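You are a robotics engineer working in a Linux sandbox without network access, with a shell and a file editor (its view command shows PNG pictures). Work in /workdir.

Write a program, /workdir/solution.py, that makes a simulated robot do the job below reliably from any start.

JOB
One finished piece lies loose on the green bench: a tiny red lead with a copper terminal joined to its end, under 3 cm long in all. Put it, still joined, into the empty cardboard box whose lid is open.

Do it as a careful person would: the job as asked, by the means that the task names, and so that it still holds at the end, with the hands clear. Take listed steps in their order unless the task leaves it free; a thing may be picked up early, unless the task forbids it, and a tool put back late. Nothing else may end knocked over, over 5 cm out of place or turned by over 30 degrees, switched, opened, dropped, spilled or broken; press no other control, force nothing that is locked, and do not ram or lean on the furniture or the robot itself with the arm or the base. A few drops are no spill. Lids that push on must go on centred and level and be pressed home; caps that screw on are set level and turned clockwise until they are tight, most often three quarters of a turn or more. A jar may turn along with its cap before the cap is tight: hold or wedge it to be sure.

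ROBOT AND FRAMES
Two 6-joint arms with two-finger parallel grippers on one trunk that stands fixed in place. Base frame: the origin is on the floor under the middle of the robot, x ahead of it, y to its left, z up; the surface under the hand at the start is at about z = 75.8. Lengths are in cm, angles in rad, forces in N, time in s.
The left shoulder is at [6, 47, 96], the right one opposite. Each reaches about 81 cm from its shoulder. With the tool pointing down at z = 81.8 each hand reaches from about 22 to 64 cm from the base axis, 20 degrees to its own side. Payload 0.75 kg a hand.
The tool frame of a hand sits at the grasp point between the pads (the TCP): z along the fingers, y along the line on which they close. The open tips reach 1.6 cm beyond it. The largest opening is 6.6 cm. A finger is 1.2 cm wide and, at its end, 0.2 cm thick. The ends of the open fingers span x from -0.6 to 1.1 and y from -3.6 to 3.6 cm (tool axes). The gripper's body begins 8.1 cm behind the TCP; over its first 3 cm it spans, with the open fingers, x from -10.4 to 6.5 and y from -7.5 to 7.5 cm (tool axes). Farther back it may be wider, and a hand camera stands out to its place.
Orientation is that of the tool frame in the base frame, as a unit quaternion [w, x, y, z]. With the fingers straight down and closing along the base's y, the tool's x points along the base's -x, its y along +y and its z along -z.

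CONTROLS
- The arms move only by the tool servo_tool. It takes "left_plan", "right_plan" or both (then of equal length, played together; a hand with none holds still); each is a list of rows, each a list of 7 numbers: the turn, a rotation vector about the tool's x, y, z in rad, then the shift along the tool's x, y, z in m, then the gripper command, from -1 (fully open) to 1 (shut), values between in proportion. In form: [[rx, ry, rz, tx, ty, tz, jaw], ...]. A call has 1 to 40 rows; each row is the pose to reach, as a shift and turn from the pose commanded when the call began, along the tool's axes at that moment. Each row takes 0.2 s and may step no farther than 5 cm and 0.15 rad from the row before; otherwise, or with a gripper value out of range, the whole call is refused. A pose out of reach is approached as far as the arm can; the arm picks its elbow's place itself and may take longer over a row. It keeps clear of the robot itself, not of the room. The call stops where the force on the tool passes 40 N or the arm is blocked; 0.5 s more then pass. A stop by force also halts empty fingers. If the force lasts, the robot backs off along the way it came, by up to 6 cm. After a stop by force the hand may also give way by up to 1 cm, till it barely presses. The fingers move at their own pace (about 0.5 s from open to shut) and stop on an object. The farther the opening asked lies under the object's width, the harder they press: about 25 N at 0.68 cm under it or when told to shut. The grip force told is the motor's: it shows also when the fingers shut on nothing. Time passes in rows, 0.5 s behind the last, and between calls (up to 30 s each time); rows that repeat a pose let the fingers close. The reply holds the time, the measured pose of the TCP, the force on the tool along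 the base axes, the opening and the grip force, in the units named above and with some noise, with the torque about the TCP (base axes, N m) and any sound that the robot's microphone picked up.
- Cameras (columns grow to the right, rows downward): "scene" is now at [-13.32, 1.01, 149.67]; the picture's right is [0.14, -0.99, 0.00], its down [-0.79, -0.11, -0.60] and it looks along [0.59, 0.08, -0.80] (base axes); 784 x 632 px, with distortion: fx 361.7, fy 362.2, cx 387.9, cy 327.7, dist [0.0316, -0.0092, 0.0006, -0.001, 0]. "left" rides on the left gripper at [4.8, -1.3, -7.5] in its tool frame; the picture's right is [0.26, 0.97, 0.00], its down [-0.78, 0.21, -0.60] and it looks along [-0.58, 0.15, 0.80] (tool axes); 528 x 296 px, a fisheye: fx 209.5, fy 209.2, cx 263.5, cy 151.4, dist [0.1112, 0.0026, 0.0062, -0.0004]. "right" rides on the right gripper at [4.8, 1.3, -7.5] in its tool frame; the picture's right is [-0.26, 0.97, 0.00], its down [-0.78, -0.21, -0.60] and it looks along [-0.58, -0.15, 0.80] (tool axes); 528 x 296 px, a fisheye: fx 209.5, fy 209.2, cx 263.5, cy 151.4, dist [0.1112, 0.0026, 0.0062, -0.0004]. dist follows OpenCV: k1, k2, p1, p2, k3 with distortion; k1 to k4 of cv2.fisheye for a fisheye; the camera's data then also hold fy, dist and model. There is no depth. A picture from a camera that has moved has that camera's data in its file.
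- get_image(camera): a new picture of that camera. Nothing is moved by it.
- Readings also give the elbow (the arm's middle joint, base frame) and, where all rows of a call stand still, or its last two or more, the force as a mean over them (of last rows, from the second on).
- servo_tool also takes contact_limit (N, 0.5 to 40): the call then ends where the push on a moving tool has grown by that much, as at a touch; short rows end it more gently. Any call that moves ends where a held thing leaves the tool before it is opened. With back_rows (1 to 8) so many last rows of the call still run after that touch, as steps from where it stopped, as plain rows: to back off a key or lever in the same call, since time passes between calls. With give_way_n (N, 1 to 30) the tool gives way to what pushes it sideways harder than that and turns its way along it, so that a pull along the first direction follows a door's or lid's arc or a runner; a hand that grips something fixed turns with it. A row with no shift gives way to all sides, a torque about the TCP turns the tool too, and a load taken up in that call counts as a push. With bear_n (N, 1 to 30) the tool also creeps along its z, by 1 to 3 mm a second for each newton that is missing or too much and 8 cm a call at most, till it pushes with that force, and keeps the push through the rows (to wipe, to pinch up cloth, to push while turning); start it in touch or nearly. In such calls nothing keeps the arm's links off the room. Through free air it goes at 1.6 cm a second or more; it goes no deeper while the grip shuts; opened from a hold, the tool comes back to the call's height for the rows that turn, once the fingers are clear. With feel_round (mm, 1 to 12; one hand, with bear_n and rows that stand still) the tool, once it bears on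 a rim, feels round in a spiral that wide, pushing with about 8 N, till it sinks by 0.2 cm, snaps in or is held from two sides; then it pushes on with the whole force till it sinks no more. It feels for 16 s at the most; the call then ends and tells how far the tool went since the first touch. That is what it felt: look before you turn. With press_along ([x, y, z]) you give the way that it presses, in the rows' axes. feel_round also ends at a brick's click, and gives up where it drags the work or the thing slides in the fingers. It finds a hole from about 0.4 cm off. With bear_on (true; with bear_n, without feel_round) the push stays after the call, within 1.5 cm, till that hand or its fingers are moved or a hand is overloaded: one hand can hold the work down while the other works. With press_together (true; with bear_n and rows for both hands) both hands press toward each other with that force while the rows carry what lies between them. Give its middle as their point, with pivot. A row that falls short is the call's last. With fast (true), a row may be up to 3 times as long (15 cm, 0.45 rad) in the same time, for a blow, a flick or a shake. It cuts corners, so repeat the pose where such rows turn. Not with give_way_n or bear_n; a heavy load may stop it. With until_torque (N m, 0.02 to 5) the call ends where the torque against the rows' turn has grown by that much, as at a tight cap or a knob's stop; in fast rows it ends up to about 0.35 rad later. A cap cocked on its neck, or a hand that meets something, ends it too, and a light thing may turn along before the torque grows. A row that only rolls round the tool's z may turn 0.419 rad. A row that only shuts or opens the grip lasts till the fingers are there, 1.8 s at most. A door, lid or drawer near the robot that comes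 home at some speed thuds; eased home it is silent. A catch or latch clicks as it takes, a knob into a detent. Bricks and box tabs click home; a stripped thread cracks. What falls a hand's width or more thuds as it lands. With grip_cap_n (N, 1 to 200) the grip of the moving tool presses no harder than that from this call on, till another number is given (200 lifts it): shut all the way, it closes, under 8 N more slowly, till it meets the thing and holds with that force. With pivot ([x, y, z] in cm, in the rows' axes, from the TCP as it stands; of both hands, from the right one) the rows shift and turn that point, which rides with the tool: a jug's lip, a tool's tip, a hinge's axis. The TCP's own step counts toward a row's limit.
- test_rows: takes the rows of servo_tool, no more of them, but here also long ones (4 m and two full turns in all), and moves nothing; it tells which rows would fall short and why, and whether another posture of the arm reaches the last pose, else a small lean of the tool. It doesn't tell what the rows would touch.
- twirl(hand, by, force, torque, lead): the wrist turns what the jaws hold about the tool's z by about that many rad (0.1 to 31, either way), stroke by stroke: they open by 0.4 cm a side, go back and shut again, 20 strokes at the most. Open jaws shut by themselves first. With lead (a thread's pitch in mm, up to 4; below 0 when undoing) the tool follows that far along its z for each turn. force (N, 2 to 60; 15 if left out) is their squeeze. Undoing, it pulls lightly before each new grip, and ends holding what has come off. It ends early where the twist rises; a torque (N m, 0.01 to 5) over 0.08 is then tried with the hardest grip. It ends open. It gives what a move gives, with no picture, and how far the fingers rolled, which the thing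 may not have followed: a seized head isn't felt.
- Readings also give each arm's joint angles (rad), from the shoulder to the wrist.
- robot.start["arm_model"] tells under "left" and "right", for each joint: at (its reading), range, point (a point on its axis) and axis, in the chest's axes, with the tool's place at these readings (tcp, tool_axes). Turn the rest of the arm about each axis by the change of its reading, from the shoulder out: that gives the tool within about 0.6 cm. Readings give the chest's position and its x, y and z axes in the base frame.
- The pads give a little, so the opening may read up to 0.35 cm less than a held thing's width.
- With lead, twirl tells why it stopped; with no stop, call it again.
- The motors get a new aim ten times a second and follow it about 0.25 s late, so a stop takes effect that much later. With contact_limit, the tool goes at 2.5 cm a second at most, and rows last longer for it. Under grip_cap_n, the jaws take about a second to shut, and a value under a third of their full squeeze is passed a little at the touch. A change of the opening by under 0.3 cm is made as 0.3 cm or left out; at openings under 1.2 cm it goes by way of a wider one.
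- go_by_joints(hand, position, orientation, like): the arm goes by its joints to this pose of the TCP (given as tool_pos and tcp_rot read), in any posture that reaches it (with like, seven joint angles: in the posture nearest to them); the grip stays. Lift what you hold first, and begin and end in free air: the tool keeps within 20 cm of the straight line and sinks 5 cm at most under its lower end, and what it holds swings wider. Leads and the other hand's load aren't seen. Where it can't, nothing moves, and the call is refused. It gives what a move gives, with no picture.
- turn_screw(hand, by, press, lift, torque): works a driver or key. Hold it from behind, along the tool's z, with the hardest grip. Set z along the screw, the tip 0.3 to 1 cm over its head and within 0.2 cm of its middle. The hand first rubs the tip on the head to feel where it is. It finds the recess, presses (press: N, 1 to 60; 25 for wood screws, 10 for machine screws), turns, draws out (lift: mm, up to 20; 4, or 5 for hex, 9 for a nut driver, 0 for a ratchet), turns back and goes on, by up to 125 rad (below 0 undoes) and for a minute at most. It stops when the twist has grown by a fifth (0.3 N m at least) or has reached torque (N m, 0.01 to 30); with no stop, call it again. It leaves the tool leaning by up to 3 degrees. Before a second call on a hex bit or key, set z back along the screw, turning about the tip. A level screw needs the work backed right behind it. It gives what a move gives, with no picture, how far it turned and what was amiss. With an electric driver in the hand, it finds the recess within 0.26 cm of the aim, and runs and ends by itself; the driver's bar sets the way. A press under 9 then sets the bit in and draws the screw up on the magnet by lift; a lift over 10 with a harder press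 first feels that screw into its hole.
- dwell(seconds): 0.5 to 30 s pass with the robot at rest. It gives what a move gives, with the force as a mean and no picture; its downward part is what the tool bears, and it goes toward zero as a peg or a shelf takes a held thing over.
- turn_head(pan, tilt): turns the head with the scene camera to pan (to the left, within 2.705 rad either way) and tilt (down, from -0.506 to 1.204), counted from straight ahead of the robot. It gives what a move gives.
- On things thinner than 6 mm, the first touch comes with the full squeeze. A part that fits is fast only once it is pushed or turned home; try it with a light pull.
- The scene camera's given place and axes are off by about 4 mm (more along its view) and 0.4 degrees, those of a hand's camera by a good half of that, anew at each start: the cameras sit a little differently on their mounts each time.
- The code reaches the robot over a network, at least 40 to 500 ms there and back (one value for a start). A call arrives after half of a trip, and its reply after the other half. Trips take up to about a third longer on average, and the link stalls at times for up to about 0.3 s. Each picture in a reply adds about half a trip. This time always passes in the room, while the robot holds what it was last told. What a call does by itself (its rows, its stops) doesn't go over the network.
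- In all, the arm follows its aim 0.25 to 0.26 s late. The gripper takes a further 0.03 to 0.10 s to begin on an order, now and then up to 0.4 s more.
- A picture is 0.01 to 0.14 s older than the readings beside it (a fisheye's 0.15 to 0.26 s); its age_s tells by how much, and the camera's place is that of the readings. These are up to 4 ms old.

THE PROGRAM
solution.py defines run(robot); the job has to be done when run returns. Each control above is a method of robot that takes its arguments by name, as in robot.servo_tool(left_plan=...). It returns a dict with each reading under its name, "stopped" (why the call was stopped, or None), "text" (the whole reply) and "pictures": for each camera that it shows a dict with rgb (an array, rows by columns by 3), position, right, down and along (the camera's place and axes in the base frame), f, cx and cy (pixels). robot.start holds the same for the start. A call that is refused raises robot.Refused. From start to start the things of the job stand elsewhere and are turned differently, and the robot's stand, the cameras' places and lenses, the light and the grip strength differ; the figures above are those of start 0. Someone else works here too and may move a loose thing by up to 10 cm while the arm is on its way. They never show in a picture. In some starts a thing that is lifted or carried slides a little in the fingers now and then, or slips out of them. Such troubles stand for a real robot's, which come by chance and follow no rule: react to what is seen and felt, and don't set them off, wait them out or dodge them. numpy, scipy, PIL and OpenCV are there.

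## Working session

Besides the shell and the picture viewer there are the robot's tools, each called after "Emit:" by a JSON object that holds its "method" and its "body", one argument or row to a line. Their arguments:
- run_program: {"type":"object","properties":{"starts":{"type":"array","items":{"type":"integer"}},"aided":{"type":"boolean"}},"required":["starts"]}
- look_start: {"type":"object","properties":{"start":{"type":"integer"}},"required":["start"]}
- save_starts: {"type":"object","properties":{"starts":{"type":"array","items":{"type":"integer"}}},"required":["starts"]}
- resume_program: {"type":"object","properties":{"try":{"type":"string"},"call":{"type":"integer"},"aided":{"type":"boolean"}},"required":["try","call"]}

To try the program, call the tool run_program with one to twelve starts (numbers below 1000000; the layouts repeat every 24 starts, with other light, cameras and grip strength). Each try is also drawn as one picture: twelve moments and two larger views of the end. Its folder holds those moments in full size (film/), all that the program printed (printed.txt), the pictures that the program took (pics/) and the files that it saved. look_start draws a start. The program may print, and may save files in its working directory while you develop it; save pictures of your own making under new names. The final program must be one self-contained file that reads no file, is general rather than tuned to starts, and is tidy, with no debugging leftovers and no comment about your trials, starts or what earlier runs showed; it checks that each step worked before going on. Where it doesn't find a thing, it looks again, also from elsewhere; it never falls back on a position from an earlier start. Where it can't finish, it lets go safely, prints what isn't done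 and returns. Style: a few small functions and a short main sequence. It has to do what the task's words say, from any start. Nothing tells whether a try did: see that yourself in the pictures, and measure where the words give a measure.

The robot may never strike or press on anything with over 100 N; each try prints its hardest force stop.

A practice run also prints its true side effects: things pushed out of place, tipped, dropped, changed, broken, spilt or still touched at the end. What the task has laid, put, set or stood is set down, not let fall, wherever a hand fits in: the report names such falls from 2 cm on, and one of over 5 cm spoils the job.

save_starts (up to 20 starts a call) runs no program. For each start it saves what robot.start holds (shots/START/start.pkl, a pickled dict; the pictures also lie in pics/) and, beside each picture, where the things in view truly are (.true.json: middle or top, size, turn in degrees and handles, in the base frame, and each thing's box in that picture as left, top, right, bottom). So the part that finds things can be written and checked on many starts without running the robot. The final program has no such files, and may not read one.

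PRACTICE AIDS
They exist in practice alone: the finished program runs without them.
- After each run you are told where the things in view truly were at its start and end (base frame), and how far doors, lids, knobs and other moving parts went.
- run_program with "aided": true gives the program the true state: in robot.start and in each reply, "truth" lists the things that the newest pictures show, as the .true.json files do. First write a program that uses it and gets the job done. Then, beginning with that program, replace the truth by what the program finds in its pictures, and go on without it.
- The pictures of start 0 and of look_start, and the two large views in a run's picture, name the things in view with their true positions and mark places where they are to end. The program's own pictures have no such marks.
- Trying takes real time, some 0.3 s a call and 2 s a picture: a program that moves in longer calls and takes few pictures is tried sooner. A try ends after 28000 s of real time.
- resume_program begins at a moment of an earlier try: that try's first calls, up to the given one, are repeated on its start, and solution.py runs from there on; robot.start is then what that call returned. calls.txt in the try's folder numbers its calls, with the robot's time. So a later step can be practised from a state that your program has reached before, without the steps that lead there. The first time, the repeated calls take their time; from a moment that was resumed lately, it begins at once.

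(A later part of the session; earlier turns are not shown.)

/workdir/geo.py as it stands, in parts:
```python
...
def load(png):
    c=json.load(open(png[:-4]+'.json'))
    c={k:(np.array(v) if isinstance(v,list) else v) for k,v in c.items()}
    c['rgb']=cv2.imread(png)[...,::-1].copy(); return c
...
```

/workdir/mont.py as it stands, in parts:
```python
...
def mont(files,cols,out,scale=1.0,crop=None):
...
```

```bash
cd /workdir && cat debug_tail.py && cat runs/008_start3/trace.txt | cut -c1-260
```

```text
# ================================================================ debug wrapper
import functools, pickle
np.set_printoptions(suppress=True, precision=2, linewidth=200)
_N = [0]; _LOG = []; _LINES = []
def _p(*a): _LINES.append(' '.join(str(x) for x in a))
def _f(v):
    if isinstance(v, Box): return 'Box(%.2f,%.2f,%.1f)' % (v.x, v.y, np.degrees(v.yaw))
    if isinstance(v, Piece): return 'Piece(%.2f,%.2f,yaw %.0f)' % (*v.place[:2], np.degrees(v.yaw))
    if isinstance(v, Arm): return v.side
    if isinstance(v, np.ndarray) and v.shape == (6,): return str(np.r_[v[:3], np.degrees(v[3:]).round(1)])
    if isinstance(v, (list, tuple)): return '[' + ', '.join(_f(x) for x in v[:5]) + ']'
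    if isinstance(v, dict): return 'pic'
    if isinstance(v, float): return '%.2f' % v
    if isinstance(v, _Proxy) or callable(v): return ''
    return str(v)
_LOUD = ('pick', 'deliver', 'put_in_box', 'put_on_bench', 'survey', 'look_into_box', 'search_by_hand', 'choose_arms')
_QUIET = ('pick', 'deliver', 'put_in_box', 'choose_arms')
def _trace(f, extra=None):
    @functools.wraps(f)
    def g(*a, **k):
        r = f(*a, **k)
        _p('#%d %s(%s) -> %s %s' % (_N[0], f.__name__ + ''.join('_' + x for x in k if x.endswith('_n')), ', '.join(_f(x) for x in a), _f(r), extra(*a) if extra else ''))
        if (f.__name__ in _LOUD and not (r and f.__name__ in _QUIET)) or (f.__name__ in ('align_to_piece', 'align_to_box', 'settle', 'still_there', 'touch_bench', 'shows_piece_inside') and not r): print(_LINES[-1][:110])
        if f.__name__ == 'shows_piece_inside': _LOG.append((_N[0], 'inside', a[0], tuple(a[1]), r))
        return r
    return g
class _Proxy:
    def __init__(s, r): s.r = r; s.start = r.start; s.Refused = r.Refused; s.last = None
    def __getattr__(s, n):
        def call(**k):
            try: r = getattr(s.r, n)(**k)
            except s.Refused as e: print('REFUSED', e); raise
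            _N[0] += 1
            if r.get('truth'):
                t = [(x['name'].split()[-1], x['centre'], x.get('yaw') if x['name'] == 'packing box' else '') for x in r['truth'] if x['name'] in ('joined copper terminal', 'joined red lead', 'packing box')]
                if n == 'get_image' and t != s.last: _p('      truth', t); s.last = t
            if n == 'get_image': _LOG.append((_N[0], k['camera'], r['pictures'][k['camera']], r.get('truth'), s.__dict__.get('rd')))
            elif 'time' in r: s.rd = {a: b for a, b in r.items() if a not in ('text', 'pictures', 'truth')}
            if r.get('stopped'): _p('      STOP', r['stopped'][:200]); print('#%d' % _N[0], _LINES[-1][:130])
            snd = [l for l in r['text'].split('\n') if 'sound' in l or 'hear' in l]
            if snd: _p('      SOUND', snd); print(_LINES[-1])
            return r
        return call
_err = lambda a, *_: 'err %s %s sd %s %s' % (np.degrees(a.error[:3]).round(1), a.error[3:], np.degrees(np.sqrt(np.diag(a.doubt))[:3]).round(1), np.sqrt(np.diag(a.doubt))[3:])
Arm.move = _trace(Arm.move, lambda a, g, *_: 'off %s F %s d %.1f gap %s/%s t %s' % (_f(a.pose() - g), a.reading('force'), length(a.wrist(a.pose())), a.reading('finger_gap'), a.reading('grasp_force'), a.readings['time']))
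Arm.settle = _trace(Arm.settle)
for _n in ('align_to_piece', 'align_to_box'): setattr(Arm, _n, _trace(getattr(Arm, _n), _err))
for _n in ('find_box', 'find_piece', 'plan_grasp', 'plan_release', 'shows_piece_inside', 'free_spot', 'still_there', 'let_go', 'close_in') + _LOUD:
    if _n in globals(): globals()[_n] = _trace(globals()[_n])
touch_bench = _trace(touch_bench, _err)
_run = run
def run(robot):
    try: _run(_Proxy(robot))
    finally:
        pickle.dump(_LOG, open('log.pkl', 'wb'))
        open('trace.txt', 'w').write('\n'.join(_LINES) + '\n')
#1 move(left, [ 23.    40.89 106.     0.     0.     0.  ]) -> True off [ 0.12 -0.26  0.02 -0.1  -0.3   0.  ] F [8.6, -3.9, 5.6] d 36.5 gap 2.0/0.1 t 2.2
#2 move(right, [ 23.   -40.89 106.     0.     0.     0.  ]) -> True off [ 0.34  0.1   0.05  0.3   0.5  -0.2 ] F [7.6, 3.5, 6.3] d 36.5 gap 2.0/0.1 t 4.3
      truth [('terminal', [32.0, -5.0, 76.3], ''), ('box', [42.0, 6.4, 79.2], -171.0)]
#4 find_box(pic, None) -> Box(42.38,6.82,188.4) 
#4 find_piece(pic) -> Piece(33.39,-4.54,yaw -180) 
#4 survey(, None) -> [Box(42.38,6.82,188.4), Piece(33.39,-4.54,yaw -180)] 
#4 plan_grasp(left, Piece(33.39,-4.54,yaw -180), Box(42.38,6.82,188.4)) -> [[  32.19   -4.55   76.   -180.4    -0.2    -9.1 ], 0.97] 
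#4 plan_grasp(right, Piece(33.39,-4.54,yaw -180), Box(42.38,6.82,188.4)) -> [[ 32.19  -4.55  76.   178.8   -0.3   -9.1 ], 0.97] 
#4 plan_release(left, Box(42.38,6.82,188.4)) -> [[42.37  7.05 76.7   8.4   0.1  -0.1 ], 0.17] 
#4 plan_release(right, Box(42.38,6.82,188.4)) -> [[ 44.7    4.82  76.87  99.2    6.8  -19.1 ], 2.82] 
#4 choose_arms([left, right], Piece(33.39,-4.54,yaw -180), Box(42.38,6.82,188.4)) -> [left, left] 
#4 plan_grasp(left, Piece(33.39,-4.54,yaw -180), Box(42.38,6.82,188.4)) -> [[  32.19   -4.55   76.   -180.4    -0.2    -9.1 ], 0.97] 
#5 move(left, [ 26.29  18.07  99.51 -90.3   -1.6   -5.1 ], 3.00, 1) -> True off [-0.26  0.58  0.16  0.5   0.2  -0.2 ] F [-5.0, 9.9, -3.4] d 41.6 gap 2.0/0.1 t 11.5
#6 move(left, [  29.46   -4.49   93.   -180.4    -2.9   -10.2 ], 3.00, 1) -> True off [ 0.16 -0.16 -0.2  -0.    0.3   0.1 ] F [-4.4, 11.9, -0.6] d 57.3 gap 2.0/0.0 t 15.9
#6 move(left, [  29.46   -4.49   93.   -180.4    -2.9   -10.2 ]) -> True off [ 0.16 -0.16 -0.2  -0.    0.3   0.1 ] F [-4.4, 11.9, -0.6] d 57.3 gap 2.0/0.0 t 15.9
#6 settle(left, [  32.19   -4.55   76.   -180.4    -0.2    -9.1 ], 17.00, 1.00) -> True 
      truth [('terminal', [32.0, -5.0, 76.3], ''), ('box', [42.0, 6.4, 79.2], -171.0), ('lead', [33.1, -4.9, 76.2], '')]
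#7 find_piece(pic, [33.39 -4.54 76.2 ], 14) -> Piece(33.40,-4.54,yaw 179) 
#7 find_box(pic, Box(42.38,6.82,188.4)) -> Box(42.48,6.85,188.7) 
#7 still_there(, Piece(33.39,-4.54,yaw -180), Box(42.38,6.82,188.4)) -> True 
#8 find_piece(pic, [33.39 -4.54 76.2 ], 7, 0.04) -> Piece(33.51,-6.04,yaw -179) 
#8 align_to_piece(left, Piece(33.39,-4.54,yaw -180)) -> Piece(33.39,-4.54,yaw -179) err [2.5 0.2 0.6] [-0.05  0.68 -0.01] sd [2.  2.  2.8] [0.59 0.59 0.4 ]
#8 plan_grasp(left, Piece(33.39,-4.54,yaw -179), Box(42.38,6.82,188.4)) -> [[  32.19   -4.56   76.   -180.2    -0.2    -9.1 ], 0.60] 
#9 move(left, [  30.43   -4.53   87.   -180.2    -0.2    -9.1 ]) -> True off [-0.03 -0.34  0.63 -0.4  -0.4  -0.6 ] F [0.2, -3.5, 5.7] d 56.9 gap 2.0/0.0 t 18.1
#9 settle(left, [  32.19   -4.56   76.   -180.2    -0.2    -9.1 ], 11.00, 1.00) -> True 
#10 find_piece(pic, [33.39 -4.54 76.2 ], 14) -> None 
#10 find_box(pic, Box(42.38,6.82,188.4)) -> Box(42.46,6.81,188.4) 
#10 still_there(, Piece(33.39,-4.54,yaw -179), Box(42.38,6.82,188.4)) -> True 
#11 find_piece(pic, [33.39 -4.54 76.2 ], 7, 0.04) -> Piece(33.14,-4.76,yaw -179) 
#11 align_to_piece(left, Piece(33.39,-4.54,yaw -179)) -> Piece(33.39,-4.54,yaw -179) err [2.3 0.5 0.4] [ 0.21  0.9  -0.02] sd [2.1 2.1 2.8] [0.45 0.46 0.4 ]
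#11 plan_grasp(left, Piece(33.39,-4.54,yaw -179), Box(42.38,6.82,188.4)) -> [[  32.19   -4.57   76.   -180.     -0.1    -9.1 ], 0.61] 
#12 move(left, [  30.99   -4.56   83.5  -180.     -0.1    -9.1 ]) -> True off [ 0.01 -0.18 -0.05 -0.2  -0.1   0.3 ] F [1.7, -3.0, 4.5] d 56.6 gap 2.0/0.1 t 20.3
#12 settle(left, [  32.19   -4.57   76.   -180.     -0.1    -9.1 ], 7.50, 1.00) -> True 
#13 find_piece(pic, [33.39 -4.54 76.2 ], 14) -> None 
#13 find_box(pic, Box(42.38,6.82,188.4)) -> Box(42.43,6.79,188.3) 
#13 still_there(, Piece(33.39,-4.54,yaw -179), Box(42.38,6.82,188.4)) -> True 
#14 find_piece(pic, [33.39 -4.54 76.2 ], 7, 0.04) -> Piece(33.22,-4.66,yaw -179) 
#14 align_to_piece(left, Piece(33.39,-4.54,yaw -179)) -> Piece(33.39,-4.54,yaw -179) err [2.  0.9 0.4] [ 0.4   1.03 -0.04] sd [2.  1.9 2.8] [0.29 0.3  0.4 ]
#15 move(left, [  31.63   -4.57   79.5  -180.     -0.1    -9.1 ]) -> True off [-0.05  0.09  0.06  0.2  -0.4   0.1 ] F [-0.1, -0.7, 4.5] d 56.0 gap 2.0/0.1 t 22.5
#15 settle(left, [  32.19   -4.57   76.   -180.     -0.1    -9.1 ], 3.50, 0.50) -> True 
#16 find_piece(pic, [33.39 -4.54 76.2 ], 7, 0.04) -> Piece(33.28,-4.60,yaw -179) 
#16 align_to_piece(left, Piece(33.39,-4.54,yaw -179)) -> Piece(33.39,-4.54,yaw -179) err [1.8 1.3 0.5] [ 0.51  1.09 -0.06] sd [1.8 1.7 2.8] [0.16 0.18 0.4 ]
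#17 move(left, [  32.     -4.57   77.2  -180.     -0.1    -9.1 ]) -> True off [-0.13  0.38 -0.42 -0.1   0.8   0.2 ] F [-7.7, 19.1, 3.1] d 56.2 gap 2.0/0.1 t 23.9
#18 move(left, [  32.     -4.57   77.2  -180.     -0.1    -9.1 ]) -> True off [-0.03  0.11 -0.3  -0.    0.2   0.1 ] F [-6.3, 16.1, 3.0] d 56.2 gap 2.0/0.0 t 25.0
#18 settle(left, [  32.19   -4.57   76.   -180.     -0.1    -9.1 ], 1.20, 0.30) -> True 
#19 move_bear_n(left, [  31.97   -4.46   76.9  -180.      0.1    -9.  ]) -> True off [ 0.21 -0.32 -0.81  0.   -0.5  -0.1 ] F [-7.8, 17.1, 7.1] d 56.4 gap 2.04/1.3 t 27.9
#19 touch_bench(left) -> True err [1.8 1.3 0.5] [ 0.51  1.09 -0.06] sd [1.8 1.8 2.8] [0.21 0.23 0.14]
#20 find_piece(pic, [33.39 -4.54 76.2 ], 7, 0.04) -> Piece(33.36,-4.65,yaw -180) 
#20 align_to_piece(left, Piece(33.39,-4.54,yaw -179)) -> Piece(33.39,-4.54,yaw -180) err [1.4 1.4 0.4] [ 0.54  1.18 -0.06] sd [1.6 1.5 2.8] [0.08 0.1  0.14]
#20 close_in(left, Piece(33.39,-4.54,yaw -179), [  32.19   -4.57   76.   -180.     -0.1    -9.1 ]) -> True 
#21 move_bear_n(left, [  32.21   -4.69   76.09 -180.1    -0.8    -9.  ]) -> True off [ 0.07  0.04 -0.01 -0.    0.1   0.  ] F [-3.4, 3.6, 8.1] d 56.5 gap 0.92/2.3 t 31.2
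#21 touch_bench(left) -> True err [1.4 1.4 0.4] [ 0.54  1.19 -0.06] sd [1.6 1.5 2.8] [0.08 0.1  0.1 ]
      SOUND ['heard: pop']
#23 move_grip_cap_n(left, [  32.28   -4.64   76.09 -180.1    -0.7    -9.  ]) -> True off [ 0.04 -0.05  0.01  0.   -0.1  -0.1 ] F [-5.9, 10.6, 5.7] d 56.5 gap 0.32/7.0 t 34.0
      truth [('terminal', [32.0, -5.0, 76.3], ''), ('box', [42.0, 6.4, 79.2], -171.0), ('lead', [33.1, -5.0, 76.2], '')]
#25 move(left, [  32.62   -5.39   78.43 -180.1    -2.9   -10.  ]) -> True off [-0.21  0.7  -2.31 -0.    2.1   0.8 ] F [9.2, -23.7, -5.6] d 56.5 gap 0.32/7.1 t 35.3
#26 move(left, [  29.61   -4.47   93.   -180.1    -3.5   -10.1 ]) -> True off [ 0.1   0.15 -0.15  0.1   0.2  -0.1 ] F [9.5, -22.8, 0.2] d 57.0 gap 0.32/7.6 t 38.0
#26 pick(left, Piece(33.39,-4.54,yaw -180), Box(42.38,6.82,188.4)) -> True 
      truth [('terminal', [29.4, -4.7, 93.2], ''), ('box', [42.0, 6.4, 79.2], -171.0), ('lead', [30.5, -4.7, 93.1], '')]
#27 find_box(pic, Box(42.38,6.82,188.4)) -> Box(42.48,6.88,189.4) 
#27 plan_release(left, Box(42.48,6.88,189.4)) -> [[  42.45    6.73   76.7  -170.7    -0.3     0.3 ], 0.17] 
#27 plan_release(left, Box(42.48,6.88,189.4)) -> [[  42.45    6.73   76.7  -170.7    -0.3     0.3 ], 0.17] 
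#28 move(left, [  42.54    6.83   93.   -170.7    -0.3     0.3 ]) -> True off [-0.04 -0.13  1.88 -0.2  -2.4  -0.6 ] F [-16.0, 18.5, -5.2] d 57.1 gap 0.32/7.0 t 40.8
#28 settle(left, [  42.45    6.73   76.7  -170.7    -0.3     0.3 ], 17.00, 1.50) -> True 
      truth [('terminal', [42.0, 6.1, 95.2], ''), ('box', [42.0, 6.4, 79.2], -171.0), ('lead', [43.0, 6.3, 94.9], '')]
#29 align_to_box(left, Box(42.48,6.88,189.4)) -> True err [-0.3  1.8 -0.6] [0.42 1.25 0.15] sd [0.9 0.7 0.5] [0.22 0.24 0.16]
#29 plan_release(left, Box(42.48,6.88,189.4)) -> [[  42.45    6.73   76.7  -170.7    -0.3     0.3 ], 0.16] 
#30 move(left, [  42.52    6.81   88.5  -170.7    -0.3     0.3 ]) -> True off [ 0.11 -0.1   0.25 -0.2  -0.4  -0.2 ] F [3.1, -2.7, 5.0] d 56.4 gap 0.32/7.9 t 42.8
#30 settle(left, [  42.45    6.73   76.7  -170.7    -0.3     0.3 ], 12.50, 0.80) -> True 
      truth [('terminal', [42.2, 6.1, 88.8], ''), ('box', [42.0, 6.4, 79.2], -171.0), ('lead', [43.3, 6.3, 88.5], '')]
#31 align_to_box(left, Box(42.48,6.88,189.4)) -> True err [ 0.2  2.  -0.4] [0.54 1.11 0.29] sd [1.  0.6 0.4] [0.13 0.17 0.14]
#32 move(left, [  42.49    6.78   84.   -170.7    -0.3     0.3 ]) -> True off [ 0.05 -0.08  0.14  0.3   0.1   0.2 ] F [2.9, -2.6, 4.7] d 55.2 gap 0.32/7.7 t 44.5
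#32 settle(left, [  42.45    6.73   76.7  -170.7    -0.3     0.3 ], 8.00, 0.40) -> True 
      truth [('terminal', [42.0, 6.2, 84.1], ''), ('box', [42.0, 6.4, 79.2], -171.0), ('lead', [43.1, 6.4, 83.8], '')]
#33 align_to_box(left, Box(42.48,6.88,189.4)) -> True err [ 0.1  2.  -0.3] [0.61 1.13 0.38] sd [1.2 0.5 0.4] [0.07 0.14 0.11]
#34 move(left, [  42.48    6.76   81.5  -170.7    -0.3     0.3 ]) -> True off [ 0.11 -0.04  0.08  0.1  -0.2  -0.1 ] F [1.9, -2.7, 5.6] d 54.6 gap 0.32/8.4 t 45.9
#34 settle(left, [  42.45    6.73   76.7  -170.7    -0.3     0.3 ], 5.50, 0.40) -> True 
#35 move(left, [  42.46    6.75   78.7  -170.7    -0.3     0.3 ]) -> True off [ 0.08  0.11 -0.01  0.2   0.   -0.1 ] F [1.1, -0.5, 4.0] d 54.3 gap 0.32/7.7 t 47.0
#35 settle(left, [  42.45    6.73   76.7  -170.7    -0.3     0.3 ], 2.70, 0.40) -> True 
#36 move(left, [  42.45    6.73   76.7  -170.7    -0.3     0.3 ]) -> True off [-0.12  0.07  0.17 -0.2   0.1   0.  ] F [0.5, 0.6, 7.5] d 54.2 gap 0.32/7.3 t 48.5
      SOUND ['heard: snap']
#37 move_grip_cap_n(left, [  42.33    6.8    76.87 -170.9    -0.2     0.4 ]) -> True off [-0.03 -0.01 -0.12  0.   -0.    0.1 ] F [-0.8, 1.1, 8.0] d 54.2 gap 1.28/0.1 t 50.8
#37 let_go(left, [  42.45    6.73   76.7  -170.7    -0.3     0.3 ]) -> True 
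#37 put_in_box(left, Box(42.48,6.88,189.4)) -> True 
#38 move(left, [  42.77    6.24   78.93 -170.9    -2.     -1.  ]) -> True off [-0.47  0.56 -2.17 -0.    1.8   1.4 ] F [10.5, -13.4, -5.3] d 54.1 gap 1.28/0.0 t 51.8
#39 move(left, [  42.37    6.82   85.   -170.9    -0.2     0.5 ]) -> True off [-0.19  0.1  -0.64  0.1   0.4   0.1 ] F [1.0, 0.1, -7.9] d 55.0 gap 1.28/0.0 t 53.6
      truth [('terminal', [41.8, 6.3, 76.6], ''), ('box', [42.0, 6.4, 79.2], -171.0), ('lead', [42.8, 6.5, 76.6], '')]
#40 shows_piece_inside(pic, Box(42.48,6.88,189.4)) -> True 
#40 deliver(left, Box(42.38,6.82,188.4)) -> True 
#41 move(left, [  42.45    6.6    86.53 -170.8    -1.5    -0.9 ]) -> True off [-0.03 -0.05 -0.07 -0.1   0.3   0.5 ] F [1.9, -1.4, -7.1] d 55.2 gap 1.28/0.0 t 54.9
#42 move(left, [  42.27    6.89   93.   -170.8     0.2     0.6 ]) -> True off [-0.13 -0.04  0.11 -0.2  -0.6  -0.3 ] F [0.3, 0.0, -6.6] d 57.0 gap 1.28/0.0 t 56.5
#43 move(left, [ 23.    40.89 106.     0.     0.     0.  ]) -> True off [-0.01  0.11  0.7  -0.4  -2.   -1.5 ] F [7.3, -4.6, 4.6] d 35.8 gap 1.28/0.2 t 62.0
```

```bash
cd /workdir && sed -n 330,375p core.py; cat mont.py; for s in 11 20; do echo == $s; grep -n -B8 -A4 SOUND runs/008_start$s/trace.txt | cut -c1-230; done; grep -n -A3 -B6 grip_cap runs/008_start11/trace.txt | cut -c1-230
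```

```text
            wrist = self.wrist(pose)
            if length(wrist) > reach + 0.2:
                pose[4:] += 0.01 * unit(np.cross(wrist, [0, 0, 1]))[:2]
        return pose

    def move(self, goal, step=3.0, rest=1, **forces):
        """Go straight to a pose, with the fingers at self.gap. False if the move was stopped or refused."""
        start = self.pose()
        travel = max(length(goal[:3] - start[:3]), 32 * length(goal[3:] - start[3:]))
        count = int(travel / step) + 1
        if count > 24:
            return all(self.move(pose, step, rest) for pose in ((start + goal) / 2, goal))
        path = np.r_[np.linspace(start, goal, count + 1)[1:], np.tile(goal, (rest, 1))]
        tip, axes = self.read_hand()
        turns = axes.T @ turn(-self.error[:3]) @ hand_axes(path)
        shifts = (path[:, :3] - self.error[3:] - tip) @ axes + TIP - turns @ TIP
        jaws = np.full(len(path), 1 - 2 * self.gap / FULL_GAP)
        rows = np.c_[Rotation.from_matrix(turns).as_rotvec(), shifts / 100, jaws]
        try:
            self.readings = self.robot.servo_tool(**{f"{self.side}_plan": rows.tolist()}, **forces)
        except self.robot.Refused:
            return False
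        self.doubt += (1 - np.exp(-travel / 80)) * (np.diag(HAND_SPREAD ** 2) - self.doubt)
        return not self.readings["stopped"]

    def settle(self, pose, height, within):
        """Go to this height over a pose, and correct what the soft joints leave. False if it stays far off."""
        goal = self.at_height(pose, BENCH_Z + height)
        for _ in range(4):
            if not self.move(goal):
                return False
            off = length((self.pose() - goal) * [1, 1, 0.5, 5, 8, 8])
            if off < within:
                break
        return off < within + 0.6

    def unload(self):
        """Swing up about the shoulder by its slack. Drawn back without that, the hand first dips."""
        pose, shoulder = self.pose(), SHOULDERS[self.side]
        swing = SHOULDER_SLACK * unit(np.cross(self.wrist(pose), [0, 0, 1]))
        return self.move(np.r_[shoulder + turn(swing) @ (pose[:3] - shoulder), pose[3], pose[4:] + swing[:2]], rest=0)

    def grip(self, gap):
        self.gap = gap
        self.move(self.pose(), rest=6, grip_cap_n=GRIP_N)

import cv2,numpy as np,sys
def mont(files,cols,out,scale=1.0,crop=None):
    ims=[]
    for f in files:
        im=cv2.imread(f) if isinstance(f,str) else f
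        if crop: im=im[crop[1]:crop[3],crop[0]:crop[2]]
        im=cv2.resize(im,None,fx=scale,fy=scale,interpolation=cv2.INTER_CUBIC)
        if isinstance(f,str): cv2.putText(im,f[-32:],(3,14),0,0.45,(0,255,255),1)
        ims.append(im)
    h=max(i.shape[0] for i in ims); w=max(i.shape[1] for i in ims)
    rows=(len(ims)+cols-1)//cols
    M=np.zeros((rows*h,cols*w,3),np.uint8)
    for k,i in enumerate(ims): M[k//cols*h:k//cols*h+i.shape[0],k%cols*w:k%cols*w+i.shape[1]]=i
    cv2.imwrite(out,M)
== 11
== 20
111-#45 move(left, [ 59.58   5.77  84.   -26.2  -24.3  -23.7 ]) -> True off [ 0.18  0.08  0.01 -0.1   0.1  -0.  ] F [-16.1, 10.7, 0.1] d 56.2 gap 0.42/8.8 t 57.8
112-#45 settle(left, [ 62.26   3.02  78.3  -26.2  -24.3  -23.7 ], 8.00, 0.40) -> True 
113-      truth [('terminal', [59.4, 4.9, 83.7], ''), ('box', [59.6, 3.2, 79.2], -22.0), ('lead', [60.3, 4.6, 84.2], '')]
114-#46 align_to_box(left, Box(60.10,3.71,337.6)) -> True err [ 5.2 -4.7 -5. ] [-0.19 -0.1  -0.03] sd [0.6 0.6 0.6] [0.1  0.1  0.08]
115-#47 move(left, [ 60.75   4.56  81.5  -26.2  -24.3  -23.7 ]) -> True off [-0.32 -0.03 -0.   -0.1   0.2   0.2 ] F [-20.1, 14.2, 2.1] d 57.4 gap 0.42/9.3 t 59.1
116-#47 settle(left, [ 62.26   3.02  78.3  -26.2  -24.3  -23.7 ], 5.50, 0.40) -> True 
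117-#48 move(left, [ 61.32   3.98  80.3  -26.2  -24.3  -23.7 ]) -> True off [-0.11 -0.12  0.07 -0.2  -0.1   0.3 ] F [-26.4, 17.2, 2.2] d 58.3 gap 0.42/8.3 t 60.2
118-#48 settle(left, [ 62.26   3.02  78.3  -26.2  -24.3  -23.7 ], 4.30, 0.40) -> True 
119:      SOUND ['heard: pop']
120-#49 move(left, [ 62.26   3.02  78.3  -26.2  -24.3  -23.7 ]) -> True off [ 0.24  0.    0.11  0.2  -0.3   0.  ] F [-27.4, 18.6, 4.6] d 59.7 gap 0.42/8.7 t 61.9
121:      SOUND ['heard: snap']
122-#50 move_grip_cap_n(left, [ 62.49   3.02  78.41 -26.   -24.7  -23.7 ]) -> True off [ 0.03  0.02 -0.04 -0.1   0.2  -0.  ] F [-23.0, 17.1, 3.6] d 59.7 gap 1.32/0.0 t 64.1
123-#50 let_go(left, [ 62.26   3.02  78.3  -26.2  -24.3  -23.7 ]) -> True 
124-#50 put_in_box(left, Box(60.10,3.71,337.6)) -> True 
125-#51 move(left, [ 63.05   2.66  81.24 -26.1  -25.8  -25.6 ]) -> True off [-0.41  0.38 -2.75  0.3   1.4   1.3 ] F [22.2, -15.7, -5.4] d 59.7 gap 1.32/0.0 t 65.1
43-#17 touch_bench(right) -> True err [-3.2  0.3 -0.4] [ 0.19 -1.19 -0.09] sd [1.8 1.8 2.8] [0.23 0.21 0.14]
44-#18 find_piece(pic, [ 32.88 -15.33  76.2 ], 7, 0.04) -> Piece(32.90,-15.28,yaw 177) 
45-#18 align_to_piece(right, Piece(32.88,-15.33,yaw 178)) -> Piece(32.88,-15.33,yaw 177) err [-3.   0.3 -0.5] [ 0.18 -1.23 -0.09] sd [1.5 1.6 2.8] [0.13 0.1  0.14]
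46-#18 close_in(right, Piece(32.88,-15.33,yaw 178), [ 31.68 -15.31  76.    -0.7    0.    -0.  ]) -> True 
47-#19 move_bear_n(right, [ 31.56 -15.31  76.02  -0.8    0.    -0.1 ]) -> True off [-0.   -0.09 -0.03 -0.2  -0.3  -0.2 ] F [-0.8, -3.5, 5.7] d 40.6 gap 0.85/0.1 t 23.9
48-#19 touch_bench(right) -> True err [-3.   0.2 -0.5] [ 0.17 -1.23 -0.08] sd [1.5 1.6 2.8] [0.12 0.1  0.1 ]
49:#21 move_grip_cap_n(right, [ 31.56 -15.4   76.    -1.    -0.3   -0.3 ]) -> True off [-0.06  0.05  0.01  0.2   0.2   0.2 ] F [3.2, 2.8, 6.9] d 40.6 gap 0.28/7.9 t 26.4
50-      truth [('terminal', [31.9, -15.0, 76.3], ''), ('box', [34.4, 13.2, 79.2], -88.0), ('lead', [33.0, -14.9, 76.3], '')]
51-#23 move(right, [ 31.98 -14.76  77.65  -0.8    1.7   -1.5 ]) -> True off [-0.45 -0.56 -1.54  0.   -1.8   1.3 ] F [4.1, 5.8, -9.3] d 40.6 gap 0.28/7.6 t 27.7
52-#24 move(right, [ 31.47 -15.33  93.    -0.8   -0.1   -0.1 ]) -> True off [-0.14 -0.18 -0.25  0.2   0.    0.2 ] F [-1.0, -0.3, -9.4] d 44.4 gap 0.28/7.9 t 30.4
--
70-#31 align_to_box(right, Box(34.43,13.15,271.2)) -> True err [-2.9 -0.3  1. ] [ 0.55 -0.86 -0.44] sd [0.5 0.8 0.7] [0.18 0.14 0.14]
71-#32 move(right, [31.52 13.12 81.5  89.5  21.6  -8.9 ]) -> True off [-0.21 -0.06  0.06  0.1   0.1   0.4 ] F [-11.6, -24.4, 1.6] d 56.6 gap 0.28/7.9 t 41.5
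72-#32 settle(right, [32.27 14.94 76.96 89.5  21.6  -8.9 ], 5.50, 0.40) -> True 
73-#33 move(right, [31.94 14.14 78.96 89.5  21.6  -8.9 ]) -> True off [-0.07  0.14  0.1   0.1   0.4   0.3 ] F [-13.0, -28.4, 1.9] d 57.6 gap 0.28/8.4 t 42.5
74-#33 settle(right, [32.27 14.94 76.96 89.5  21.6  -8.9 ], 2.96, 0.40) -> True 
75-#34 move(right, [32.27 14.94 76.96 89.5  21.6  -8.9 ]) -> True off [ 0.16  0.02 -0.04 -0.1   0.1  -0.3 ] F [-12.9, -31.5, 3.0] d 58.4 gap 0.28/8.4 t 44.2
76:#35 move_grip_cap_n(right, [32.42 14.96 76.92 89.4  21.8  -9.2 ]) -> True off [ 0.03  0.03 -0.03  0.    0.    0.  ] F [-4.8, -10.8, 3.0] d 58.5 gap 1.27/0.1 t 46.5
77-#35 let_go(right, [32.27 14.94 76.96 89.5  21.6  -8.9 ]) -> True 
78-#35 put_in_box(right, Box(34.43,13.15,271.2)) -> True 
79-#36 move(right, [ 32.73  15.65  79.61  89.4   23.9  -10.1 ]) -> True off [-0.24 -0.69 -2.69  0.1  -2.2   0.8 ] F [1.7, 5.0, -6.9] d 58.5 gap 1.27/0.1 t 47.3
```

```bash
cd /workdir && ls runs runs/008_start3 runs/008_start3/pics | head -80; cat shots/3/*.true.json 2>/dev/null | head -50; ls shots/3 shots/3/pics
```

```text
runs:
003_start0
004_start0
005_start0
005_start1
005_start12
006_start0
006_start1
006_start6
007_start11
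007_start2
007_start20
007_start3
007_start4
007_start6
008_start11
008_start20
008_start3

runs/008_start3:
calls.txt
film
film.png
log.pkl
pics
printed.txt
solution.py
trace.txt

runs/008_start3/pics:
000_left.json
000_left.png
000_right.json
000_right.png
000_scene.json
000_scene.png
005_scene.json
005_scene.png
009_scene.json
009_scene.png
010_left.json
010_left.png
012_scene.json
012_scene.png
013_left.json
013_left.png
015_scene.json
015_scene.png
016_left.json
016_left.png
018_left.json
018_left.png
023_left.json
023_left.png
025_left.json
025_left.png
028_left.json
028_left.png
031_scene.json
031_scene.png
033_left.json
033_left.png
035_left.json
035_left.png
038_left.json
038_left.png
046_left.json
046_left.png
shots/3:
pics
start.pkl

shots/3/pics:
000_left.json
000_left.png
000_left.true.json
000_right.json
000_right.png
000_right.true.json
000_scene.json
000_scene.png
000_scene.true.json
```

```bash
cd /workdir && cat shots/3/pics/000_scene.true.json | head -60; cat > v_log.py <<'EOF'
import pickle,sys,cv2,numpy as np
from mont import mont
def show(run,calls,out='v/a.png',scale=3,crop=(190,90,350,230),cols=4):
    L=pickle.load(open(f'runs/{run}/log.pkl','rb'))
    ims=[]
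    for n,c,p,t,r in L:
        if n in calls and c in('left','right'):
            im=p['rgb'][...,::-1].copy()
            if crop: im=im[crop[1]:crop[3],crop[0]:crop[2]]
            im=cv2.resize(im,None,fx=scale,fy=scale,interpolation=cv2.INTER_CUBIC)
            cv2.putText(im,f'{run} #{n}',(3,14),0,0.5,(0,255,255),1)
            ims.append(im)
    return ims
EOF
python3 -c "
from v_log import *
ims=show('008_start3',[20,22,24,29,31,33])+show('008_start20',range(30,50))[-6:]
print(len(ims))
mont(ims,4,'v/a.png')
"; sed -n 60,112p runs/008_start20/trace.txt | cut -c1-200
```

```text
{"time_s": 0.0, "things": [{"name": "joined copper terminal", "centre": [32.0, -5.0, 76.3], "size": [0.5, 0.3, 1.1], "yaw": 0.0, "tilt": 87, "foot_top_z": [76.0, 76.5]}, {"name": "packing box", "centre": [42.0, 6.4, 79.2], "size": [9.0, 15.0, 6.5], "yaw": -171.0, "tilt": 0, "foot_top_z": [76.0, 82.5], "box": [377, 286, 442, 334]}, {"name": "packing box lid", "centre": [44.2, -7.7, 86.4], "handles": [[45.1, -13.8, 89.9]], "moves": "turns", "axis": [0.99, 0.15, 0.0], "pivot": [43.1, -1.0, 82.5], "now": 150.0, "shut_open": [0.0, 150.0], "box": [441, 266, 509, 318]}, {"name": "joined red lead", "centre": [33.1, -4.9, 76.2], "size": [0.3, 0.5, 1.8], "yaw": 0.0, "tilt": 87, "foot_top_z": [76.0, 76.4]}, {"name": "parts scoop", "centre": [61.0, -15.0, 77.6], "size": [15.9, 5.4, 3.3], "yaw": 0.0, "tilt": 0, "foot_top_z": [76.0, 79.3], "handles": [[65.7, -15.2, 77.9]], "box": [488, 249, 510, 290]}, {"name": "power bank", "centre": [30.5, 37.0, 77.1], "size": [9.5, 5.0, 2.2], "yaw": -98.0, "tilt": 0, "foot_top_z": [76.0, 78.2], "box": [249, 320, 295, 350]}, {"name": "parts scale tare button", "centre": [53.4, 5.5, 77.9], "handles": [[53.4, 5.5, 78.1]], "moves": "slides", "axis": [0.0, 0.0, -1.0], "now":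 -0.0, "shut_open": [0.0, 0.2], "box": [415, 278, 422, 284]}, {"name": "earphone cord", "centre": [41.1, 36.2, 76.1], "corners": [[49.9, 30.0, 76.2], [34.4, 44.8, 76.3], [34.4, 44.8, 76.3], [49.0, 29.9, 76.2]], "top_z": 76.3, "box": [249, 281, 325, 320]}, {"name": "earphone jack", "centre": [51.6, 30.0, 76.3], "size": [0.6, 3.2, 0.6], "yaw": -90.0, "tilt": 0, "foot_top_z": [76.0, 76.6]}, {"name": "used blue glove", "centre": [41.7, 47.0, 81.3], "corners": [[46.4, 46.1, 82.8], [42.8, 50.7, 80.0], [36.9, 46.9, 81.1], [39.2, 42.6, 82.7]], "top_z": 85.3, "box": [233, 261, 259, 287]}, {"name": "parts scale", "centre": [62.0, 11.0, 76.9], "size": [17.0, 22.0, 1.8], "yaw": -90.0, "tilt": 0, "foot_top_z": [76.0, 77.8], "box": [366, 229, 438, 288]}, {"name": "teal scrap pail", "centre": [41.4, 47.4, 81.3], "size": [12.7, 12.4, 10.6], "yaw": -90.0, "tilt": 0, "foot_top_z": [76.0, 86.5], "box": [207, 248, 269, 310]}, {"name": "earphone", "centre": [34.3, 46.2, 76.7], "size": [2.8, 1.3, 1.3], "yaw": -85.0, "tilt": 1, "foot_top_z": [76.0, 77.3], "box": [236, 315, 249, 320]}]}12
#21 move(left, [ 42.47   0.42  87.   -38.9   -6.3   -6.8 ]) -> True off [ 0.01  0.22  0.48 -0.6   0.2  -0.1 ] F [-2.0, 0.7, 3.7] d 57.0 gap 1.98/0.0 t 31.4
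#21 settle(left, [ 43.79  -0.8   76.   -38.9   -6.3   -6.8 ], 11.00, 1.00) -> True 
#22 find_piece(pic, [44.73 -1.55 76.2 ], 14) -> Piece(44.76,-1.58,yaw 138) 
#22 find_box(pic, Box(59.77,3.71,336.9)) -> Box(60.16,3.68,337.4) 
#22 still_there(, Piece(44.73,-1.55,yaw 142), Box(59.77,3.71,336.9)) -> True 
      truth [('box', [59.6, 3.2, 79.2], -22.0), ('lead', [44.7, -2.1, 76.2], '')]
#23 find_piece(pic, [44.73 -1.55 76.2 ], 7, 0.04) -> Piece(44.98,-1.54,yaw 142) 
#23 align_to_piece(left, Piece(44.73,-1.55,yaw 142)) -> Piece(44.73,-1.55,yaw 142) err [ 2.  -3.4  1.3] [0.48 0.38 0.03] sd [2.  2.  2.8] [0.48 0.46 0.39]
#23 plan_grasp(left, Piece(44.73,-1.55,yaw 142), Box(59.77,3.71,336.9)) -> [[ 43.78  -0.82  76.   -38.2   -6.5   -7.2 ], 0.64] 
#24 move(left, [ 42.83   0.04  83.5  -38.2   -6.5   -7.2 ]) -> True off [-0.03 -0.12 -0.28  0.1   0.2  -0.  ] F [-6.2, 5.7, 3.7] d 57.1 gap 1.98/0.1 t 33.5
#24 settle(left, [ 43.78  -0.82  76.   -38.2   -6.5   -7.2 ], 7.50, 1.00) -> True 
#25 find_piece(pic, [44.73 -1.55 76.2 ], 14) -> Piece(44.76,-1.59,yaw 139) 
#25 find_box(pic, Box(59.77,3.71,336.9)) -> Box(60.05,3.74,337.2) 
#25 still_there(, Piece(44.73,-1.55,yaw 142), Box(59.77,3.71,336.9)) -> True 
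      truth [('terminal', [43.8, -1.4, 76.3], ''), ('box', [59.6, 3.2, 79.2], -22.0), ('lead', [44.7, -2.1, 76.2], '')]
#26 find_piece(pic, [44.73 -1.55 76.2 ], 7, 0.04) -> Piece(44.90,-1.46,yaw 144) 
#26 align_to_piece(left, Piece(44.73,-1.55,yaw 142)) -> Piece(44.73,-1.55,yaw 144) err [ 2.3 -3.8  1.3] [ 0.3   0.27 -0.  ] sd [1.9 2.  2.8] [0.37 0.32 0.38]
#27 move(left, [ 43.34  -0.42  79.5  -38.2   -6.5   -7.2 ]) -> True off [-0.03  0.1  -0.23  0.4   0.3   0.1 ] F [-14.1, 17.2, 2.5] d 57.2 gap 1.98/0.1 t 35.5
#27 settle(left, [ 43.78  -0.82  76.   -38.2   -6.5   -7.2 ], 3.50, 0.50) -> True 
#28 find_piece(pic, [44.73 -1.55 76.2 ], 7, 0.04) -> Piece(45.00,-1.54,yaw 143) 
#28 align_to_piece(left, Piece(44.73,-1.55,yaw 144)) -> Piece(44.73,-1.55,yaw 143) err [ 2.4 -4.5  1.2] [ 0.08  0.24 -0.08] sd [1.7 1.8 2.8] [0.31 0.22 0.37]
#29 move(left, [ 43.63  -0.68  77.2  -38.2   -6.5   -7.2 ]) -> True off [-0.14  0.03  0.01 -0.3  -0.1   0.  ] F [-18.5, 21.3, 3.4] d 57.6 gap 1.98/0.1 t 36.9
#29 settle(left, [ 43.78  -0.82  76.   -38.2   -6.5   -7.2 ], 1.20, 0.30) -> True 
#30 move_bear_n(left, [ 43.49  -0.65  77.21 -38.5   -6.6   -7.2 ]) -> True off [ 0.19 -0.27 -0.83 -0.2  -0.3  -0.1 ] F [-16.1, 19.2, 6.9] d 57.8 gap 1.98/0.0 t 39.7
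#30 touch_bench(left) -> True err [ 2.4 -4.4  1.2] [ 0.22  0.17 -0.31] sd [1.8 1.8 2.8] [0.25 0.22 0.14]
#31 find_piece(pic, [44.73 -1.55 76.2 ], 7, 0.04) -> Piece(44.70,-1.55,yaw 143) 
#31 align_to_piece(left, Piece(44.73,-1.55,yaw 144)) -> Piece(44.73,-1.55,yaw 143) err [ 2.4 -4.3  1.2] [ 0.25  0.17 -0.31] sd [1.5 1.6 2.8] [0.15 0.11 0.14]
#31 close_in(left, Piece(44.73,-1.55,yaw 144), [ 43.78  -0.82  76.   -38.2   -6.5   -7.2 ]) -> True 
#32 move_bear_n(left, [ 43.85  -0.99  76.15 -38.7   -6.9   -7.1 ]) -> True off [-0.13 -0.18 -0.03  0.1  -0.2   0.2 ] F [-5.5, 6.4, 8.3] d 57.8 gap 0.96/0.0 t 43.0
#32 touch_bench(left) -> True err [ 2.4 -4.3  1.2] [ 0.26  0.17 -0.32] sd [1.5 1.6 2.8] [0.13 0.11 0.1 ]
      truth [('terminal', [43.5, -1.7, 76.2], ''), ('box', [59.6, 3.2, 79.2], -22.0), ('lead', [44.4, -2.4, 76.2], '')]
#34 move_grip_cap_n(left, [ 43.73  -1.17  76.11 -38.6   -7.1   -6.9 ]) -> True off [ 0.08 -0.07 -0.01  0.2   0.   -0.4 ] F [-1.9, 2.6, 5.6] d 57.8 gap 0.42/9.9 t 45.5
      truth [('terminal', [43.6, -1.9, 76.2], ''), ('box', [59.6, 3.2, 79.2], -22.0), ('lead', [44.5, -2.5, 76.3], '')]
#36 move(left, [ 44.28  -1.82  78.57 -38.3   -8.9   -8.7 ]) -> True off [-0.48  0.62 -2.45  0.2   1.3   1.2 ] F [14.2, -16.5, -5.6] d 57.6 gap 0.42/9.3 t 46.8
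#37 move(left, [ 41.65   0.87  93.   -38.3   -7.1   -7.3 ]) -> True off [ 0.16  0.04 -0.16  0.    0.4   0.4 ] F [-4.1, 4.0, -7.1] d 58.1 gap 0.42/8.5 t 49.4
#37 pick(left, Piece(44.73,-1.55,yaw 138), Box(59.77,3.71,336.9)) -> True 
      truth [('terminal', [41.8, 0.3, 92.9], ''), ('box', [59.6, 3.2, 79.2], -22.0), ('lead', [42.7, -0.4, 93.0], '')]
#38 find_box(pic, Box(59.77,3.71,336.9)) -> Box(60.10,3.71,337.6) 
#38 plan_release(left, Box(60.10,3.71,337.6)) -> [[ 63.19   5.22  78.41 -24.7  -20.   -27.2 ], 9.95] 
#38 plan_release(left, Box(60.10,3.71,337.6)) -> [[ 63.19   5.22  78.41 -24.7  -20.   -27.2 ], 9.95] 
#39 move(left, [ 55.32  11.    93.   -24.7  -20.   -27.2 ]) -> True off [-0.23 -0.35  0.02  0.   -0.4   0.6 ] F [14.9, -11.9, -0.5] d 52.2 gap 0.42/8.6 t 52.2
#39 settle(left, [ 63.19   5.22  78.41 -24.7  -20.   -27.2 ], 17.00, 1.50) -> True 
      truth [('terminal', [54.6, 9.7, 93.2], ''), ('box', [59.6, 3.2, 79.2], -22.0), ('lead', [55.5, 9.3, 93.7], '')]
#40 align_to_box(left, Box(60.10,3.71,337.6)) -> True err [ 4.9 -4.9 -5.2] [ 0.16  0.08 -0.03] sd [0.6 0.5 0.7] [0.15 0.21 0.15]
#40 plan_release(left, Box(60.10,3.71,337.6)) -> [[ 62.26   3.02  78.3  -26.2  -24.3  -23.7 ], 9.11] 
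#41 move(left, [ 57.47   7.94  88.5  -26.2  -24.3  -23.7 ]) -> True off [-0.08  0.17  2.08 -0.4  -1.1  -1.2 ] F [-16.2, 11.7, 0.3] d 53.4 gap 0.42/8.6 t 54.2
#42 move(left, [ 57.47   7.94  88.5  -26.2  -24.3  -23.7 ]) -> True off [ 0.14 -0.1  -0.05  0.4  -0.4  -0.1 ] F [-18.9, 12.2, 0.2] d 53.8 gap 0.42/9.3 t 55.2
#42 settle(left, [ 62.26   3.02  78.3  -26.2  -24.3  -23.7 ], 12.50, 0.80) -> True 
      truth [('terminal', [57.0, 6.9, 88.2], ''), ('box', [59.6, 3.2, 79.2], -22.0), ('lead', [57.9, 6.6, 88.6], '')]
#43 align_to_box(left, Box(60.10,3.71,337.6)) -> True err [ 5.2 -4.7 -5.1] [-0.11  0.    0.01] sd [0.6 0.5 0.6] [0.12 0.18 0.12]
#44 move(left, [ 59.58   5.77  84.   -26.2  -24.3  -23.7 ]) -> True off [ 0.39  0.13  0.09  0.1  -0.1  -0.5 ] F [-21.2, 15.9, 1.2] d 56.2 gap 0.42/8.7 t 56.8
#45 move(left, [ 59.58   5.77  84.   -26.2  -24.3  -23.7 ]) -> True off [ 0.18  0.08  0.01 -0.1   0.1  -0.  ] F [-16.1, 10.7, 0.1] d 56.2 gap 0.42/8.8 t 57.8
#45 settle(left, [ 62.26   3.02  78.3  -26.2  -24.3  -23.7 ], 8.00, 0.40) -> True 
```

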